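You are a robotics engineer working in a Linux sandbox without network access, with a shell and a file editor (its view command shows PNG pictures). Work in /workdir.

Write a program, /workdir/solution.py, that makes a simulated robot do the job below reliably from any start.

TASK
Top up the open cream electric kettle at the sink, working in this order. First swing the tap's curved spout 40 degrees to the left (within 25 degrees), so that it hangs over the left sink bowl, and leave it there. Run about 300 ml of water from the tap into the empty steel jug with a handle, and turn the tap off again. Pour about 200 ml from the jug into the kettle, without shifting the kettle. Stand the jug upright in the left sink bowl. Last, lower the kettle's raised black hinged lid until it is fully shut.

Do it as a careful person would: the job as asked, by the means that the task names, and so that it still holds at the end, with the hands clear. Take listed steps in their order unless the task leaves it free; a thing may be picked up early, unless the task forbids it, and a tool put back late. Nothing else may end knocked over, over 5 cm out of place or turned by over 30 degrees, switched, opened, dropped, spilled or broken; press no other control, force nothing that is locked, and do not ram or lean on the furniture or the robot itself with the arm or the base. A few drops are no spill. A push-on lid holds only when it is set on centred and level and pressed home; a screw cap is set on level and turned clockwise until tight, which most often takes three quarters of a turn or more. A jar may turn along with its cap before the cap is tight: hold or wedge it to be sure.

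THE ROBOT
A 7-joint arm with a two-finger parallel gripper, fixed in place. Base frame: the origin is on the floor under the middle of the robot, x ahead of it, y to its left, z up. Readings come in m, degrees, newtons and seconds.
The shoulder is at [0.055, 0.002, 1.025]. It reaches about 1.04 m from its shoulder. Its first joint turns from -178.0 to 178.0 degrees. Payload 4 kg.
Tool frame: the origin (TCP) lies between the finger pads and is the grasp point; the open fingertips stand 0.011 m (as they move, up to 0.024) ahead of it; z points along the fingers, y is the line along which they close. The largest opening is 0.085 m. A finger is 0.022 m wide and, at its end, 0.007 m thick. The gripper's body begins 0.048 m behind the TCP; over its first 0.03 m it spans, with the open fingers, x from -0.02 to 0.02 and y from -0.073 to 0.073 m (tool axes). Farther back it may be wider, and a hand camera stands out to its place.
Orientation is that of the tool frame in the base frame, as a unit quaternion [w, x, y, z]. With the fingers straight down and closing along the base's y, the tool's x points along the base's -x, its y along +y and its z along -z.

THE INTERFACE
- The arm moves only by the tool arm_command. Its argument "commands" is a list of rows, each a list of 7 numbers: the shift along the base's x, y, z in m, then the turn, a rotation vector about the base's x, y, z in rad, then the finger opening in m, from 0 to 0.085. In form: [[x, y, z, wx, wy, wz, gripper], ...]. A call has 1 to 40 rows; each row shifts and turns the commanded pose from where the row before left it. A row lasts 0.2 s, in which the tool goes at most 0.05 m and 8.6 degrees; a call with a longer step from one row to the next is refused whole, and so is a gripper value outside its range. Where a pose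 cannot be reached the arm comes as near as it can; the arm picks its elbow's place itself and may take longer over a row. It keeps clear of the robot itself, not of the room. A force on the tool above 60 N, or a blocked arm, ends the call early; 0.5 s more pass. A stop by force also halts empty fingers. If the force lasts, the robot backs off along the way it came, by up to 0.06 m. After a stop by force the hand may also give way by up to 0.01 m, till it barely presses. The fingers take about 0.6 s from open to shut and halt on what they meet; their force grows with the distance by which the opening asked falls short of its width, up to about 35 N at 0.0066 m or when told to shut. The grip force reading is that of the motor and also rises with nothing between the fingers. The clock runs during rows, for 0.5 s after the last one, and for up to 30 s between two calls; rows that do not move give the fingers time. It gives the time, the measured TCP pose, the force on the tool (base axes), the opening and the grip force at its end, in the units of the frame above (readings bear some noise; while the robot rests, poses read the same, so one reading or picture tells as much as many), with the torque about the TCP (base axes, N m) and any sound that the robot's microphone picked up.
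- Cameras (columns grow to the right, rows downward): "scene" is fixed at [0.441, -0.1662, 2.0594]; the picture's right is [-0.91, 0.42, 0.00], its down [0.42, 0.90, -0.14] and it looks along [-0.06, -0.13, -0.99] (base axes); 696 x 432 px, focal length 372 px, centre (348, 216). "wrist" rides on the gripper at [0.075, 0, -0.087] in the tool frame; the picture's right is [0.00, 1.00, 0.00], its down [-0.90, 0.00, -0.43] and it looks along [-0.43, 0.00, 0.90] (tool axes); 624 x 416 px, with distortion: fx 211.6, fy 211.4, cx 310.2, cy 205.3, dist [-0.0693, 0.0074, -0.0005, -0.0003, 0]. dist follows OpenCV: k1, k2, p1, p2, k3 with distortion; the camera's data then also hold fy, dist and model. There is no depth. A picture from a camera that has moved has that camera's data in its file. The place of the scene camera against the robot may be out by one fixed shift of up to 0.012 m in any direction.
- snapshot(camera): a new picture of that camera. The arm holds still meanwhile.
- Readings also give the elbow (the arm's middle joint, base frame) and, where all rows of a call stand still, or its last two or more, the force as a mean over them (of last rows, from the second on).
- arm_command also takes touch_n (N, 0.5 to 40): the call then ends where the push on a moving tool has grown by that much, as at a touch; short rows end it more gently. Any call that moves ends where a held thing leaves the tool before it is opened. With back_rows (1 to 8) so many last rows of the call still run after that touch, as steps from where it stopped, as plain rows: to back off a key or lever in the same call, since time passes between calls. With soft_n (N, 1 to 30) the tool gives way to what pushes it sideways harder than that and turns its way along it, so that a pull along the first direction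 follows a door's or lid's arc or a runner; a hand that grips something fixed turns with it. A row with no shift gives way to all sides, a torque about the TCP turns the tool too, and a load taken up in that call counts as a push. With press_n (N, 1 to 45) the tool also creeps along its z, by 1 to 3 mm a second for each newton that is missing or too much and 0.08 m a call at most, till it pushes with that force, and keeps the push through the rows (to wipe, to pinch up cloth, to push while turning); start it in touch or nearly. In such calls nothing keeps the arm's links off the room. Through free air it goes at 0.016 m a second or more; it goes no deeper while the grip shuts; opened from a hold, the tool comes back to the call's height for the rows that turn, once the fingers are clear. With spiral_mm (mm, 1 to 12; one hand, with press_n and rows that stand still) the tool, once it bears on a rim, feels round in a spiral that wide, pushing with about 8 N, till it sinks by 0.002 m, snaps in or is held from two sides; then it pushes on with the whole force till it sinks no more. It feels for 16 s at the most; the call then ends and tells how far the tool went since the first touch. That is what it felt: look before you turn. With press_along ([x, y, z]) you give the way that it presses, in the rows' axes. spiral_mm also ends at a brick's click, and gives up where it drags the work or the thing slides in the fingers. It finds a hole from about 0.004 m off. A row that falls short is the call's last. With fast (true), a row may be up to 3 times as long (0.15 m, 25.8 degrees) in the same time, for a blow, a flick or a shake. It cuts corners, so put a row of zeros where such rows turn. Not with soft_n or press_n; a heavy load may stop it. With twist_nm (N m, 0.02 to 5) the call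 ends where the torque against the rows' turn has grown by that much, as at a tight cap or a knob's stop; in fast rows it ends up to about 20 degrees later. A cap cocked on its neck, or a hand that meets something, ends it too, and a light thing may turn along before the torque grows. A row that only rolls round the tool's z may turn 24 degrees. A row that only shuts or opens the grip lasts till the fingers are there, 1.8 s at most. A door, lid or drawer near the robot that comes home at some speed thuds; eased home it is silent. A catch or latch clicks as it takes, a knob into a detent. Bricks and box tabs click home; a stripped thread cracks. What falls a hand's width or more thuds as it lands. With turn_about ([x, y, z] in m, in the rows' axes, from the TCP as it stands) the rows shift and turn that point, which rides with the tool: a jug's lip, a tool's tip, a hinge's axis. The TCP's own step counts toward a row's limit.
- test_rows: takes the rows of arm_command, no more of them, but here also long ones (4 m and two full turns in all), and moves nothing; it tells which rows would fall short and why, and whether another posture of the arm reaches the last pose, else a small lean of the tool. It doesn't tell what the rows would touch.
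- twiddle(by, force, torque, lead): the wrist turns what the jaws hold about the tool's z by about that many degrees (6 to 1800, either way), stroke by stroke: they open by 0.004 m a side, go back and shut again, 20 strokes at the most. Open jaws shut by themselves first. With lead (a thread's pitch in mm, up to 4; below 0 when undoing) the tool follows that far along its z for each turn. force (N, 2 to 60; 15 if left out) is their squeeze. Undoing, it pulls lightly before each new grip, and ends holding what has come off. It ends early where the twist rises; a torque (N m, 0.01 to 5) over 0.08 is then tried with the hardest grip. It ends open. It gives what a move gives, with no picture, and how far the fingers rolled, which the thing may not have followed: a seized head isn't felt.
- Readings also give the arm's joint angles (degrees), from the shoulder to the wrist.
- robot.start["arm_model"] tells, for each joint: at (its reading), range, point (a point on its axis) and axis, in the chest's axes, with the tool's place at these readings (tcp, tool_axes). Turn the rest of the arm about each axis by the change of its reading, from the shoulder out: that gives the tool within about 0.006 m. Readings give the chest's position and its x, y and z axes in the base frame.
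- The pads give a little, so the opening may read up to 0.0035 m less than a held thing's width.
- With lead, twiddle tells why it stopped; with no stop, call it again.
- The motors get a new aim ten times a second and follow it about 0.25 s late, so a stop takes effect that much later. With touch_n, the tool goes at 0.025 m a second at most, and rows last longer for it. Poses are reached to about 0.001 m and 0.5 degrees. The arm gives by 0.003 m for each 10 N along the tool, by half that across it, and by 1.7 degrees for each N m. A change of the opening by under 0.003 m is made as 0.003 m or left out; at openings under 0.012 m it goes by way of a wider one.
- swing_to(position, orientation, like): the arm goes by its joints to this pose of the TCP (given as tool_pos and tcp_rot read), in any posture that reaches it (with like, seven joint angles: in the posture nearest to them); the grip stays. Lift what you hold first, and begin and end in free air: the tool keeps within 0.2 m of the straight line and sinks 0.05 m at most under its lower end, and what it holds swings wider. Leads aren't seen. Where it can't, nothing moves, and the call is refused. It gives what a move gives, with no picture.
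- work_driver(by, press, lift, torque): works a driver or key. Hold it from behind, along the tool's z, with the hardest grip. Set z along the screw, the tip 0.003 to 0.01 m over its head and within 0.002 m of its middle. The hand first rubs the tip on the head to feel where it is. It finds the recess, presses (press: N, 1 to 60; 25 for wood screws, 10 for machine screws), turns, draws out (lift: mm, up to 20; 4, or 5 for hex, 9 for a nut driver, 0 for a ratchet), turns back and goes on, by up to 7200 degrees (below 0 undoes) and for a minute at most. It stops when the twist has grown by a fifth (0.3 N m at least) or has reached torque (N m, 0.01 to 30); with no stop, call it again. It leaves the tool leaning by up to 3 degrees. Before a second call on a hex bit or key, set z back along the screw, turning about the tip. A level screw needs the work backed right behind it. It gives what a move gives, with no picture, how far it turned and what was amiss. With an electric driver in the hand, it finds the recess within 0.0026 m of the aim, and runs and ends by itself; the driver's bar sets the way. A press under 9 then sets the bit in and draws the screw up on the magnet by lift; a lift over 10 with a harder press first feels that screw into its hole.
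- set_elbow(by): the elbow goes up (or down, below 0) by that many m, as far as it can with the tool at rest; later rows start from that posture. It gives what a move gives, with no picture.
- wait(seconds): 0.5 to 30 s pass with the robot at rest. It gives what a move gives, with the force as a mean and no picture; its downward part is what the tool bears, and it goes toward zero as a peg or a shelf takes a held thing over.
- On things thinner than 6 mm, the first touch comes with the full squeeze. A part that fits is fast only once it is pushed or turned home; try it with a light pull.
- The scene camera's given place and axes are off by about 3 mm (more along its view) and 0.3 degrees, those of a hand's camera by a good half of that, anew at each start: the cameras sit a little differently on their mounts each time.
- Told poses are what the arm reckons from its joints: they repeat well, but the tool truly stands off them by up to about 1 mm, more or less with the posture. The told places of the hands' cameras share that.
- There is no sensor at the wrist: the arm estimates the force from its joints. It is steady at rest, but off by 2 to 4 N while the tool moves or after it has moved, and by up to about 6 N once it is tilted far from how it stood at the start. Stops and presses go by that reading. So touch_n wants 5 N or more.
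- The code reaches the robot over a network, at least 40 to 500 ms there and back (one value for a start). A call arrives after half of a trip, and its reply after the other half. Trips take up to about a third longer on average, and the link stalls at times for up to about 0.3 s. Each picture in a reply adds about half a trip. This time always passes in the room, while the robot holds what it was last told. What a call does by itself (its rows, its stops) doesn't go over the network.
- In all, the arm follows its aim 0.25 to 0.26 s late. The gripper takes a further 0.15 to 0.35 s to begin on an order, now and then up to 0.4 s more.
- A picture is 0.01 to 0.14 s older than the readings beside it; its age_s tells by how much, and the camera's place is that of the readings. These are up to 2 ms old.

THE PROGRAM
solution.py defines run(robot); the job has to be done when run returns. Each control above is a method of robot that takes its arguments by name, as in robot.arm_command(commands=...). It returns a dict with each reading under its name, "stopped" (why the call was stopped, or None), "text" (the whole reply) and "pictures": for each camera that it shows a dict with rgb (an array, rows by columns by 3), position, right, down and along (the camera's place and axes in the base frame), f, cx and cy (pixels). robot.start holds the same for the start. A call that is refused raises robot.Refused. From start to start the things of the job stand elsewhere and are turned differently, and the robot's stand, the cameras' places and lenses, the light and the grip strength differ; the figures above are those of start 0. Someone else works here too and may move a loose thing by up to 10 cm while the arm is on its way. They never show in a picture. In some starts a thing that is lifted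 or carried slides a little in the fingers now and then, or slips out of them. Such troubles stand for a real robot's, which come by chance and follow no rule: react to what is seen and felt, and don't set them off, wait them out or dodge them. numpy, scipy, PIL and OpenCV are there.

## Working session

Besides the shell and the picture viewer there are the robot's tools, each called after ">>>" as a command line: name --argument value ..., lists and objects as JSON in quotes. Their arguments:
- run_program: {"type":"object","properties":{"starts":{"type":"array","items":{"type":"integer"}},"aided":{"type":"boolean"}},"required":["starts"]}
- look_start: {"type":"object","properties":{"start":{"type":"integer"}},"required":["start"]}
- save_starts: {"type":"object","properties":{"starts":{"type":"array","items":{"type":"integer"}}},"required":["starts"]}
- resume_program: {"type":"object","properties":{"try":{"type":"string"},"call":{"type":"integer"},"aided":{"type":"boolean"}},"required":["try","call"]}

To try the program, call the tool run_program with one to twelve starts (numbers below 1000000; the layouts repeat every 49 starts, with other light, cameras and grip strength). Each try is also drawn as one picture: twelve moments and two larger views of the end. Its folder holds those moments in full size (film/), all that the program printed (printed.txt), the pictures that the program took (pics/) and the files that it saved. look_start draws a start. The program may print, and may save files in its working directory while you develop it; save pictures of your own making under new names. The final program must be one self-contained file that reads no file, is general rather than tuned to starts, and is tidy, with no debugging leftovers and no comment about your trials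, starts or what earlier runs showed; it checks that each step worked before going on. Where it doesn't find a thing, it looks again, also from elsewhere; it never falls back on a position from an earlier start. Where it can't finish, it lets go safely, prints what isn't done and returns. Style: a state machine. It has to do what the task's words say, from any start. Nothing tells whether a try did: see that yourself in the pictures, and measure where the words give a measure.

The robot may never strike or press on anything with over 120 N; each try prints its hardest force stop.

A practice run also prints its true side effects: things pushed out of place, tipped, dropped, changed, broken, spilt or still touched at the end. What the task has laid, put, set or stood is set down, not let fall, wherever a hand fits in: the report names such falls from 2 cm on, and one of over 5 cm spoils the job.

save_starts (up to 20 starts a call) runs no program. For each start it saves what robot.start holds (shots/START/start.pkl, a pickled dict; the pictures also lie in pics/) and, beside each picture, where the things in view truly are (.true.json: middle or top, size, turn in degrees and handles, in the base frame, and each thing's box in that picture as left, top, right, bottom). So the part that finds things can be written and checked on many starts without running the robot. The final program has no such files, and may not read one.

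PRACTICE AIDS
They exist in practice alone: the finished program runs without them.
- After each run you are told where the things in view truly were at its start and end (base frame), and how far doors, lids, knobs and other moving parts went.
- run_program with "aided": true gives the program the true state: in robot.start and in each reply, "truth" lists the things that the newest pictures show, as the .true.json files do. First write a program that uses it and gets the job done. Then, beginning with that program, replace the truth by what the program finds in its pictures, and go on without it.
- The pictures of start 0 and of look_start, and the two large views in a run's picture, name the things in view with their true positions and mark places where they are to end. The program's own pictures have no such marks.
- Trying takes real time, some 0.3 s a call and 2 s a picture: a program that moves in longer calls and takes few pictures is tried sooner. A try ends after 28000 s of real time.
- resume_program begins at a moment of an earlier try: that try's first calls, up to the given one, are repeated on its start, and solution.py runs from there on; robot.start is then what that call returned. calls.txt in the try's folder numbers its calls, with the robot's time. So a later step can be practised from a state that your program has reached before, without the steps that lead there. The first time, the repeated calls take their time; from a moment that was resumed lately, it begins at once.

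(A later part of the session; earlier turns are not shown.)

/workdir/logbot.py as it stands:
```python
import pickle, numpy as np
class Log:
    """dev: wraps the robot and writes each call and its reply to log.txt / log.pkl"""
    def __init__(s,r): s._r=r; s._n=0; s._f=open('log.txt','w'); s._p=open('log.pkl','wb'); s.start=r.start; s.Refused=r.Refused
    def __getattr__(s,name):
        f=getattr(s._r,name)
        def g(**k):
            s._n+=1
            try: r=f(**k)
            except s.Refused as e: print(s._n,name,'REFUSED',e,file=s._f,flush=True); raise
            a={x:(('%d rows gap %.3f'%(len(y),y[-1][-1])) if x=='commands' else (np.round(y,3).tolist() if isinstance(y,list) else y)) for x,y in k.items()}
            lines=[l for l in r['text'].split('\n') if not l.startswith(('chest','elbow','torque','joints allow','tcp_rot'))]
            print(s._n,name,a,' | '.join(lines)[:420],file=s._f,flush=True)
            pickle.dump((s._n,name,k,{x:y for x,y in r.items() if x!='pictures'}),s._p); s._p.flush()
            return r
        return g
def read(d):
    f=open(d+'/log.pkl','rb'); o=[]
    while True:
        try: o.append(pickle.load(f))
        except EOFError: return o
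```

```bash
cd /workdir && cat src/d_ways.py
```

```text
# ---------------------------------------------------------------- ways of doing the steps

CARRY_Z = 1.08  # the jug's rim, when its foot clears the rack, the deck and the lid
GATE = np.array([-0.30, 0.18])  # where the jug passes in and out of the left bowl
JUG_SPOTS = [(-0.25, 0.21), (-0.24, 0.17), (-0.22, 0.21), (-0.22, 0.25), (-0.19, 0.21),
             (-0.20, 0.18), (-0.175, 0.17)]  # for the jug at the end, the best first
PINCH_R, PINCH_DEPTH = 0.053, 0.015
OVER_RIM = 0.07


def outward(arm, point):
    return bearing(point - arm.kinematics.shoulder)


def plan_view(arm, target, distance, slant, azimuth=None, high=8 * DEG):
    """A pose from which the hand's camera sees a target, so high above its picture's middle."""
    aside, steeper = combinations(np.arange(-60, 61, 15) * DEG, [0, -8 * DEG, 8 * DEG, 16 * DEG])
    azimuth = (outward(arm, target) if azimuth is None else azimuth) + aside
    angle = slant + steeper
    eye = target + distance * (np.cos(angle)[:, None] * Z - np.sin(angle)[:, None] * heading(azimuth))
    poses = leaning(eye, azimuth, angle + CAMERA_PITCH - high) @ shift(-CAMERA_PLACE)
    trial = Rehearsal(arm, 1.5 * np.abs(aside) + 8 * np.abs(steeper), poses)
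    way, posture = trial.follow([poses], arm.gap, margin=0.012).best("a place to look from")
    return posture, poses[way]


def plan_swing(arm):
    """The posture to begin in, and the hand's poses along the spout's swing."""
    room = arm.room
    arc, pitch = combinations(np.array([15, 30, 45, 60]) * DEG, np.array([-15, 0, 15]) * DEG)
    before = room.swing
    swings = np.linspace(before, SPOUT_SWING, 9)
    grips = [backed(room.sink @ spout_frame(swing, arc) @ turn(Y, pitch), 0.003) for swing in swings]
    trial = Rehearsal(arm, np.abs(pitch) + np.abs(arc - 30 * DEG), backed(grips[0], 0.08))
    for room.swing, grip in zip([*swings, swings[-1]], [*grips, backed(grips[-1], 0.08)]):
        trial.follow([grip], 0.06, touching=("spout",))
    room.swing = before
    way, posture = trial.best("swing the spout")
    return posture, [grip[way] for grip in grips]


def lever_grip(room, pitch, opening):
    return backed(room.sink @ lever_frame(opening) @ shift(0.075 * X) @ turn(Y, -pitch), 0.008)


def plan_lever(arm, widest):
    """The posture to begin in, and the hand's pitch against the lever's axis."""
    pitch = np.array([15, 25, 35, 45, 55]) * DEG
    shut, opened = (lever_grip(arm.room, pitch, opening) for opening in (0.0, widest))
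    trial = Rehearsal(arm, 2 * np.abs(pitch - 30 * DEG), backed(shut, 0.09))
    trial.follow([shut], 0.03, touching=("lever",), margin=0.002)
    trial.follow([opened, shut], 0.01, touching=("lever",), margin=0.002)
    way, posture = trial.best("the tap's lever")
    return posture, pitch[way]


def pinch(jug, azimuth, side, lean):
    """The hand with a finger on each face of the jug's wall, to its left or right."""
    spot = np.asarray(side)[..., None] * PINCH_R * heading(azimuth + np.pi / 2) - PINCH_DEPTH * Z
    return leaning(place(jug) + spot, azimuth, lean)


def pinch_choices(arm):
    """Azimuth, side, lean and cost of the pinches that keep off the jug's handle."""
    jug = arm.room.jug
    aside, side, lean = combinations(np.arange(-60, 61, 12) * DEG, [-1, 1],
                                     np.array([20, 30, 40, 48]) * DEG)
    azimuth = outward(arm, place(jug)) + aside
    free = np.abs(wrap(azimuth + side * np.pi / 2 - yaw_of(jug))) > 55 * DEG
    cost = 0.3 * np.abs(aside) + 2 * np.abs(lean - 28 * DEG)
    return azimuth[free], side[free], lean[free], cost[free]


def rehearse_pinch(arm, cost, pinches):
    trial = Rehearsal(arm, cost, raised(pinches, OVER_RIM))
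    return trial.follow([pinches], ASTRIDE, touching=("jug",))


def upright(room, spot, z, yaw):
    """The jug's pose over a spot in the sink's frame; its yaw is in the base frame."""
    spot = np.asarray(spot)
    return shift(place(room.sink @ shift(vec(spot[..., 0], spot[..., 1], z)))) @ turn(Z, yaw)


def way_down(room, jug, spot, yaw):
    """The jug's poses from where it hangs to just over a spot on the left bowl's floor."""
    low = BOWL_Z + JUG_HEIGHT
    landing = [upright(room, spot, low + 0.04, yaw), upright(room, spot, low + 0.015, yaw)]
    if np.min(place(jug)[..., 2]) < DECK_Z:
        return landing
    return way_up(room, yaw)[::-1] + landing


def lift_height(jug):
    return 0.075 if place(jug)[2] > DECK_Z else 0.04


def plan_fetch(arm, spot):
    """The posture to begin in, and a pinch with which the jug can be stood on the spot."""
    room = arm.room
    azimuth, side, lean, cost = (np.repeat(values, 5) for values in pinch_choices(arm))
    aside = np.resize(np.array([-30, -15, 0, 15, 30]) * DEG, len(cost))
    yaw = yaw_of(room.jug) + yaw_of(room.sink) + aside - azimuth
    pinches = pinch(room.jug, azimuth, side, lean)
    grip = inverse(pinches) @ room.jug
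    lifted = raised(room.jug, lift_height(room.jug))
    trial = rehearse_pinch(arm, cost + 0.3 * np.abs(aside), pinches)
    trial.follow([raised(pinches, lift_height(room.jug))], SHUT, touching=("jug",))
    trial.follow([jug @ inverse(grip) for jug in way_down(room, lifted, spot, yaw)], SHUT, grip)
    way, posture = trial.best("fetch the jug")
    return posture, pinches[way]


def plan_set_down(arm, spots):
    """The hand's route for standing the held jug on one of the spots, best on the first."""
    room, grip = arm.room, arm.grip
    choice, aside = combinations(range(len(spots)), np.arange(-100, 101, 5) * DEG)
    yaw = yaw_of(room.sink) + aside - bearing(inverse(grip)[:3, 0])
    jugs = way_down(room, arm.aim @ grip, np.array(spots)[choice.astype(int)], yaw)
    route = [jug @ inverse(grip) for jug in jugs]
    trial = Rehearsal(arm, 0.3 * choice + 0.3 * np.abs(aside)).follow(route, SHUT, grip, margin=0.004)
    trial.follow([raised(route[-1], -0.015), raised(route[-1], 0.05)], ASTRIDE, touching=("jug",),
                 margin=0.002)
    way, _ = trial.best("set the jug down")
    return [pose[way] for pose in route]


class Pours:
    """Random ways to pour into the kettle, each with one of the grips given.

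    A way's numbers are the lip's angle from the fingers, the azimuth of the pour, the lip's
    least height over the kettle, how steeply it comes down to that, its shift away from the
    lid, and how much higher the jug comes in.
    """

    FIRST_TILT, LAST_TILT = 40 * DEG, 78 * DEG
    LOW = np.array([70 * DEG, -2 * np.pi, 0.01, 0.04, 0.0, 0.0])
    HIGH = np.array([290 * DEG, 2 * np.pi, 0.11, 0.11, 0.012, 0.06])
    SCATTER = np.array([15 * DEG, 15 * DEG, 0.02, 0.02, 0.004, 0.02])

    def __init__(self, arm, grips, cost, like=None, count=12000, kept=200):
        self.room = room = arm.room
        self.choice = arm.random.integers(len(grips), size=count)
        self.grip = grips[self.choice]
        self.numbers = arm.random.uniform(self.LOW, self.HIGH, (count, 6))
        if like is not None:
            scatter = arm.random.uniform(0, 1, (count // 4, 1)) * self.SCATTER
            self.numbers[::4] = np.clip(arm.random.normal(like, scatter), self.LOW, self.HIGH)
        self.cost = cost[self.choice] + self.numbers[:, 2:5] @ [60, 35, 60]
        self.keep(np.abs(wrap(self.around)) > 50 * DEG)
        self.keep(np.abs(wrap(self.numbers[:, 1] - yaw_of(room.kettle))) < 115 * DEG)
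        for hand in (self.hand(self.FIRST_TILT), self.hand(self.LAST_TILT), self.hover()):
            span = norm(arm.kinematics.wrist_reach(hand))
            self.cost = self.cost + np.where(span < 0.725, (np.maximum(span - 0.67, 0) / 0.06) ** 2, np.inf)
        self.keep(np.isfinite(self.cost))
        for tilt in (self.LAST_TILT, self.FIRST_TILT, 60 * DEG):
            clear = room.hand_clearance(self.hand(tilt), SHUT, self.grip)
            self.cost = self.cost + (np.maximum(0.02 - clear, 0) / 0.015) ** 2
            self.keep(clear > 0.008)
        self.keep(np.argsort(self.cost + arm.random.exponential(4, len(self.cost)))[:kept])

    def keep(self, which):
        for name in ("choice", "grip", "numbers", "cost"):
            setattr(self, name, getattr(self, name)[which])

    @property
    def around(self):
        """The lip's angle from the jug's handle."""
        return bearing(place(inverse(self.grip))) + self.numbers[..., 0]

    def hand(self, tilt, higher=0.0):
        """The lip comes down as the jug's belly rises off the kettle's rim."""
        _, azimuth, height, steepness, off_lid, _ = self.numbers.T
        over = shift(vec(-off_lid, 0.0, height + higher + steepness / np.tan(tilt)))
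        lip = place(self.room.kettle @ over) - 0.014 * heading(azimuth)
        jug = shift(lip) @ turn(Z, azimuth) @ turn(Y, tilt) @ shift(-JUG_R * X) @ turn(Z, -self.around)
        return jug @ inverse(self.grip)

    def hover(self):
        return self.hand(32 * DEG, self.numbers[..., 5])

    def way_there(self, jug):
        """The hand's route from a jug that hangs over the left bowl to the hover."""
        yaw = yaw_of(jug)
        halfway = yaw + wrap(self.numbers[..., 1] - self.around - yaw) / 2
        return [upright(self.room, [-0.34, -0.05], CARRY_Z, halfway) @ inverse(self.grip), self.hover()]

    def rehearse(self, trial, jug):
        tilts = [self.hand(tilt) for tilt in np.linspace(self.FIRST_TILT, self.LAST_TILT, 4)]
        return trial.follow(self.way_there(jug) + tilts, SHUT, self.grip, margin=0.006)


def way_up(room, yaw):
    """The jug's poses from the left bowl's floor to over its rim."""
    return [upright(room, GATE + [0.03, 0], 0.87, yaw), upright(room, GATE, CARRY_Z, yaw)]


def plan_take(arm):
    """The posture to begin in, a pinch with which the jug can be poured from and brought back,
    and the numbers of that pour."""
    room, jug = arm.room, arm.room.jug
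    azimuth, side, lean, cost = pinch_choices(arm)
    pinches = pinch(jug, azimuth, side, lean)
    grips = inverse(pinches) @ jug
    jugs = [raised(jug, 0.04), upright(room, JUG_SPOTS[-2], place(jug)[2] + 0.015, yaw_of(jug)),
            *way_up(room, yaw_of(jug))]
    lift = rehearse_pinch(arm, cost, pinches)
    lift.follow([pose @ inverse(grips) for pose in jugs], SHUT, grips, margin=0.006).best("the jug")
    like, best = None, None
    for _ in range(4):
        pours = Pours(arm, grips[lift.ways], lift.cost, like)
        start = lift.q[pours.choice], lift.tool[pours.choice]
        trial = pours.rehearse(Rehearsal(arm, pours.cost, start=start), jug)
        if len(trial.ways) and (best is None or trial.cost.min() < best[0]):
            way, _ = trial.best("pour into the kettle")
            like, best = pours.numbers[way], (trial.cost.min(), pours.choice[way])
    if best is None:
        raise Setback("found no clear way to pour into the kettle")
    return lift.first[best[1]], pinches[lift.ways[best[1]]], like


def plan_pour(arm, like):
    """The best way to pour with the jug as it is held."""
    pours = Pours(arm, arm.grip[None], np.zeros(1), like)
    trial = pours.rehearse(Rehearsal(arm, pours.cost), arm.aim @ arm.grip)
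    way, _ = trial.best("pour into the kettle")
    pours.keep(way)
    return pours


def plan_lid(arm, count=600):
    """The posture to begin in, and the route on which the shut fingertips stroke the lid down."""
    room, draw = arm.room, arm.random.uniform
    aside, lean = draw(-100, 100, count) * DEG, draw(0, 50, count) * DEG
    early, roll = draw(10, 45, count) * DEG, draw(-90, 90, count) * DEG
    around = draw(50, 90, count) * DEG * arm.random.choice([-1, 1], count)
    spot = shift(0.036 * heading(around) + [LID_MIDDLE + 0.003, 0, 0.02])
    azimuth = outward(arm, place(room.kettle)) + aside

    def fingertips_at(opening):
        tips = place(room.kettle @ lid_frame(opening) @ spot)
        return backed(leaning(tips, azimuth, lean), 0.012) @ turn(Z, roll)
    shares = np.linspace(1, 0, 11)
    route = [fingertips_at(share * (room.lid + early) + (1 - share) * 8 * DEG) for share in shares]
    entry = raised(route[0], 0.07)
    trial = Rehearsal(arm, 0.3 * np.abs(aside) + 2 * lean + early, entry).follow(route[:1], SHUT)
    before = room.lid
    for share, pose in zip(shares[1:], route[1:]):
        room.lid = share * before
        trial.follow([pose], SHUT, touching=("lid",), margin=0.004)
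    room.lid = before
    way, posture = trial.best("the kettle's lid")
    return posture, [entry[way]] + [pose[way] for pose in route]
```

```bash
cd /workdir && cat src/e_job.py aided.py ds.py
```

```text
# ---------------------------------------------------------------- the job

class State(enum.Enum):
    SURVEY = "find the sink"
    SWING_SPOUT = "swing the spout"
    CHECK_JUG = "look at the jug"
    FETCH_JUG = "pick up the jug"
    PLACE_JUG = "stand the jug in the left bowl"
    RUN_WATER = "run the water"
    TAKE_JUG = "take the full jug"
    POUR = "pour into the kettle"
    SHUT_LID = "shut the lid"
    DONE = "done"


class Job:
    """Each state is a method that does its step, checks it and returns the next state."""

    SETBACKS_PER_STATE = 4

    def __init__(self, robot):
        self.robot = robot
        self.room = Room()
        self.arm = Arm(robot, self.room)
        self.eyes = Eyes(robot, self.arm)
        self.in_jug = 0.0
        self.poured = 0.0
        self.flow = TAP_FLOW
        self.dose = None
        self.filled = False

    def run(self):
        state, setbacks = State.SURVEY, collections.Counter()
        while state is not State.DONE:
            try:
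                state = getattr(self, state.name.lower())()
            except (Setback, self.robot.Refused) as trouble:
                print(f"Trying to {state.value}: {trouble}.")
                setbacks[state] += 1
                if setbacks[state] > self.SETBACKS_PER_STATE:
                    break
                state = self.recover(state)
        self.withdraw()
        self.report()

    @property
    def poured_enough(self):
        return self.poured > POUR_ML - 15

    def survey(self):
        eyes, room = self.eyes, self.room
        room.sink = eyes.sink_from_above()
        views = [self.look_at(place(room.sink @ shift([-0.24, y, 0.86])), 0.36, 5 * DEG)
                 for y in (0.2, -0.2)]
        room.sink = eyes.sink_from_near(views)
        room.kettle = eyes.kettle(views[-1:])
        room.jug = eyes.jug_from_above()
        return State.SWING_SPOUT

    def look_at(self, target, distance, slant, **options):
        self.arm.set_gap(WIDE)
        self.arm.transfer(*plan_view(self.arm, target, distance, slant, **options))
        return self.eyes.view("wrist")

    def swing_spout(self):
        arm = self.arm
        posture, grips = plan_swing(arm)
        arm.set_gap(0.06)
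        arm.transfer(posture, backed(grips[0], 0.08))
        if arm.feel(grips[0], force=10):
            raise Setback("the fingers met something beside the spout")
        arm.set_gap(0.015)
        arm.move(*grips[1:], speed=0.06)
        held = 0.019 < arm.width < 0.028
        arm.set_gap(0.06)
        arm.move(backed(arm.aim, 0.08), speed=0.1)
        if not held:
            raise Setback("the spout was not in the fingers")
        self.room.swing = SPOUT_SWING
        return State.CHECK_JUG

    def check_jug(self):
        """Find the jug, gauge its water and choose what to do with it."""
        room, eyes = self.room, self.eyes
        views = [self.look_at(place(room.jug), 0.2, 20 * DEG)]
        room.jug = eyes.jug(views)
        spot = place(inverse(room.sink) @ room.jug)
        under_tap = norm(spot[:2] - stream_foot(room.swing)[:2]) < 0.018
        if self.dose is not None:
            expected = self.in_jug + self.flow * self.dose
            volume = eyes.water(views, room.jug, expected)
            print('dose', self.dose, 'expected', expected, 'volume', volume)
            if under_tap:
                self.flow = (volume - self.in_jug) / self.dose
            self.in_jug, self.dose = volume, None
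            self.filled = volume > FILL_ML - 20
        if self.poured_enough:
            return State.SHUT_LID if bowl_depth(spot, LEFT_BOWL) > JUG_R else State.FETCH_JUG
        if self.filled:
            return State.TAKE_JUG
        return State.RUN_WATER if under_tap else State.FETCH_JUG

    def jug_spots(self):
        return JUG_SPOTS if self.filled else [stream_foot(self.room.swing)[:2]]

    def fetch_jug(self):
        self.pick_up(*plan_fetch(self.arm, self.jug_spots()[0]))
        return State.PLACE_JUG

    def pick_up(self, posture, hand):
        arm, room = self.arm, self.room
        arm.set_gap(ASTRIDE)
        arm.transfer(posture, raised(hand, OVER_RIM))
        planned, room.jug = room.jug, self.eyes.jug([self.eyes.view("wrist")])
        moved = place(room.jug) - place(planned)
        if norm(moved) > 0.012:
            raise Setback("the jug has moved")
        hand = shift(moved) @ hand
        if arm.feel(raised(hand, OVER_RIM - 0.015), hand, force=8):
            raise Setback("the fingers met something on the way down")
        arm.set_gap(SHUT)
        if not arm.pinching:
            raise Setback("the jug's wall is not between the fingers")
        arm.grip = inverse(arm.tool) @ room.jug
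        arm.move(raised(arm.aim, lift_height(room.jug)), speed=0.06)
        self.check_grip()

    def check_grip(self):
        if not self.arm.pinching:
            raise Setback("the jug has left the fingers")
        view = self.eyes.view("wrist")
        self.arm.grip = self.eyes.grip(view)
        return view

    def place_jug(self):
        arm = self.arm
        route = plan_set_down(arm, self.jug_spots())
        arm.move(*route[:-1], speed=0.12, spin_rate=25 * DEG)
        self.check_grip()
        above = plan_set_down(arm, self.jug_spots())[-1]
        arm.move(above, speed=0.06)
        if not arm.feel(raised(above, -0.03), force=6, speed=0.015):
            raise Setback("the jug did not meet the bowl's floor")
        self.let_go()
        return State.CHECK_JUG

    def let_go(self):
        arm = self.arm
        self.room.jug, arm.grip = arm.tool @ arm.grip, None
        arm.set_gap(ASTRIDE)
        arm.move(raised(arm.aim, OVER_RIM), speed=0.08)

    def run_water(self):
        """Open the lever, hold it and shut it again, all in one call."""
        arm, room = self.arm, self.room
        wanted = min(FILL_ML - self.in_jug, 170.0) / self.flow
        opening, rows = dose_rows(wanted)
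        posture, pitch = plan_lever(arm, opening)
        arm.set_gap(0.03)
        arm.transfer(posture, backed(lever_grip(room, pitch, 0.0), 0.09))
        if arm.feel(lever_grip(room, pitch, -2 * DEG), force=10):
            raise Setback("the fingers met something beside the lever")
        arm.set_gap(SHUT)
        print('lever', arm.width, arm.reading['force'])
        if not 0.005 < arm.width < 0.016:
            raise Setback("the lever is not between the fingers")
        self.dose = wanted
        arm.run_rows([lever_grip(room, pitch, angle) for angle in rows])
        print('lever back', arm.reading['force'], arm.reading['stopped'])
        shut = arm.feel(lever_grip(room, pitch, -10 * DEG), force=6, speed=0.01)
        print('lever shut', shut, arm.reading['force'], place(inverse(lever_grip(room, pitch, 0.0)) @ arm.tool))
        arm.set_gap(0.03)
        arm.move(backed(arm.aim, 0.09), speed=0.1)
        return State.CHECK_JUG

    def find_kettle(self):
        room = self.room
        room.kettle = self.eyes.kettle([self.look_at(place(room.kettle), 0.3, 10 * DEG)])

    def take_jug(self):
        self.find_kettle()
        posture, hand, self.pour_numbers = plan_take(self.arm)
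        self.pick_up(posture, hand)
        return State.POUR

    def carry_jug(self, *route):
        self.arm.move(*route, speed=0.1, spin_rate=20 * DEG)
        return self.check_grip()

    def pour(self):
        arm, room = self.arm, self.room
        self.carry_jug(*[jug @ inverse(arm.grip) for jug in way_up(room, yaw_of(arm.aim @ arm.grip))])
        self.eyes.view("scene")
        way = plan_pour(arm, self.pour_numbers)
        route = way.way_there(arm.aim @ arm.grip)
        print('pour:', np.round(way.numbers, 3), 'vs lid', wrap(way.numbers[1] - yaw_of(room.kettle)) / DEG)
        self.carry_jug(*route)
        way.grip = arm.grip
        arm.move(way.hand(way.FIRST_TILT), speed=0.05, spin_rate=8 * DEG)
        arm.pause(1.5)
        self.check_grip()
        way.grip = arm.grip
        last = brim_tilt(self.in_jug - (POUR_ML - self.poured) - 15)
        marks = np.linspace(way.FIRST_TILT, last, 4)
        for a, b in zip(marks, marks[1:]):
            arm.run_rows([way.hand(tilt) for tilt in np.linspace(a, b, 16)[1:]])
            self.eyes.view("wrist")
        arm.pause(2.0)
        self.eyes.view("wrist")
        arm.run_rows([way.hand(tilt) for tilt in np.linspace(last, way.FIRST_TILT, 14)[1:]])
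        arm.pause(2.0)
        self.check_grip()
        self.poured, self.in_jug = POUR_ML, self.in_jug - POUR_ML
        arm.move(*route[::-1], speed=0.1, spin_rate=20 * DEG)
        return State.PLACE_JUG

    def shut_lid(self):
        arm, room = self.arm, self.room
        self.find_kettle()
        posture, route = plan_lid(arm)
        arm.set_gap(SHUT)
        arm.transfer(posture, route[0])
        self.eyes.view("wrist")
        arm.move(route[1], speed=0.06)
        for k in range(2, len(route), 2):
            arm.move(*route[k:k + 2], speed=0.05)
            self.eyes.view("wrist")
            print('lid', k, arm.reading['force'])
        touched = arm.feel(raised(arm.aim, -0.035), force=7, speed=0.012)
        print('lid pressed', touched, arm.reading['force'], place(arm.tool)[2] - KETTLE_Z, arm.reading['text'][-200:])
        arm.move(raised(arm.aim, 0.1), speed=0.08)
        room.lid = 0.0
        self.look_at(place(room.kettle), 0.22, 35 * DEG)
        return State.DONE

    def recover(self, state):
        raise SystemExit

    def withdraw(self):
        pass

    def report(self):
        pass


def dose_rows(dose):
    """The lever's widest opening and its angle row by row, for a dose in rad s."""
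    for opening in np.arange(8, 30, 0.25) * DEG:
        ramp = list(np.linspace(0, opening, 5)[1:])
        for hold in range(4, 27):
            rows = ramp + [opening] * hold + ramp[-2::-1] + [0.0, -3 * DEG, -3 * DEG]
            if 0.2 * np.maximum(np.array(rows) - LEVER_SLACK, 0).sum() >= dose:
                return opening, rows
    return opening, rows


def run(robot):
    Job(robot).run()
import sys; sys.path.insert(0,'/workdir')
import pickle, numpy as np, sol
from sol import *
from mock import T
class TrueEyes:
    def __init__(s,robot,arm):
        s.robot,s.arm,s.room=robot,arm,arm.room; s.n=0; s.known={t['name']:t for t in robot.start.get('truth',[])}
    def view(s,cam):
        r=s.robot.snapshot(camera=cam); v=View(r['pictures'][cam],s.arm.balls()); s.known.update({t['name']:t for t in r['truth']})
        f=sys._getframe(1); names=[]
        while f and f.f_code.co_name!='run': names.append(f.f_code.co_name); f=f.f_back
        tag='.'.join(names[::-1]); s.n+=1
        pic={k:x for k,x in r['pictures'][cam].items()}
        pickle.dump(dict(pic=pic,balls=s.arm.balls(),tool=s.arm.tool,grip=s.arm.grip,truth=r['truth'],known=dict(s.known),tag=tag,cam=cam,sink=s.room.sink,jug=s.room.jug,kettle=s.room.kettle,time=s.arm.reading['time']),open('view_%02d.pkl'%s.n,'wb'))
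        d={t['name']:t for t in r['truth']}
        if names[-1]=='shut_lid': print('lid now',d.get('kettle lid',{}).get('now'))
        return v
    def t(s): return T(list(s.known.values()))
    def sink_from_above(s): return s.t()['sink']
    def sink_from_near(s,v): return s.t()['sink']
    def kettle(s,v): return s.t()['kettle']
    def jug_from_above(s): return s.t()['jug']
    def jug(s,v): return s.t()['jug']
    def grip(s,v): return s.arm.grip
    def water(s,v,jug,expected): return expected
sol.Eyes=TrueEyes
from logbot import Log
def run(robot): sol.run(Log(robot))
import glob,pickle,sys,numpy as np,cv2
sys.path.insert(0,'/workdir')
import sol
from sol import *
from mock import T
np.set_printoptions(precision=4,suppress=True,linewidth=200)
def views(pat,tag=None,cam=None):
    for f in sorted(glob.glob('/workdir/runs/'+pat+'/view_*.pkl')):
        d=pickle.load(open(f,'rb')); d['name']=f.split('runs/')[1].replace('_start','_').replace('/view_',':')[:-4]
        if (tag is None or any(d['tag'].endswith(t) for t in tag.split('|'))) and (cam is None or d['cam']==cam):
            d['v']=sol.View(d['pic'],d['balls']); d['T']=T(list(d['known'].values())); yield d
def sheet(ims,labels=None,cols=4,scale=1,out='/workdir/v/m.png',gamma=1):
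    o=[]
    for k,im in enumerate(ims):
        if im.ndim==2: im=np.dstack([im]*3)
        im=np.ascontiguousarray((255*(np.clip(im,0,255)/255.)**gamma).astype(np.uint8)[:,:,::-1])
        if scale!=1: im=cv2.resize(im,None,fx=scale,fy=scale,interpolation=cv2.INTER_AREA if scale<1 else cv2.INTER_CUBIC)
        if labels: cv2.putText(im,labels[k],(3,13),0,0.45,(0,255,255),1)
        o.append(im)
    h=max(i.shape[0] for i in o); w=max(i.shape[1] for i in o); M=np.zeros((h*((len(o)+cols-1)//cols),w*cols,3),np.uint8)
    for k,i in enumerate(o): M[k//cols*h:k//cols*h+i.shape[0],k%cols*w:k%cols*w+i.shape[1]]=i
    cv2.imwrite(out,M)
def draw(v,pts,im=None,col=(0,255,0),s=1):
    im=np.ascontiguousarray(v.rgb.copy()) if im is None else im
    for p in v.project(pts.reshape(-1,3)): cv2.circle(im,(int(round(((p[0]+.5)*s-.5)*16)),int(round(((p[1]+.5)*s-.5)*16))),6,col,-1,cv2.LINE_AA,4)
    return im
```

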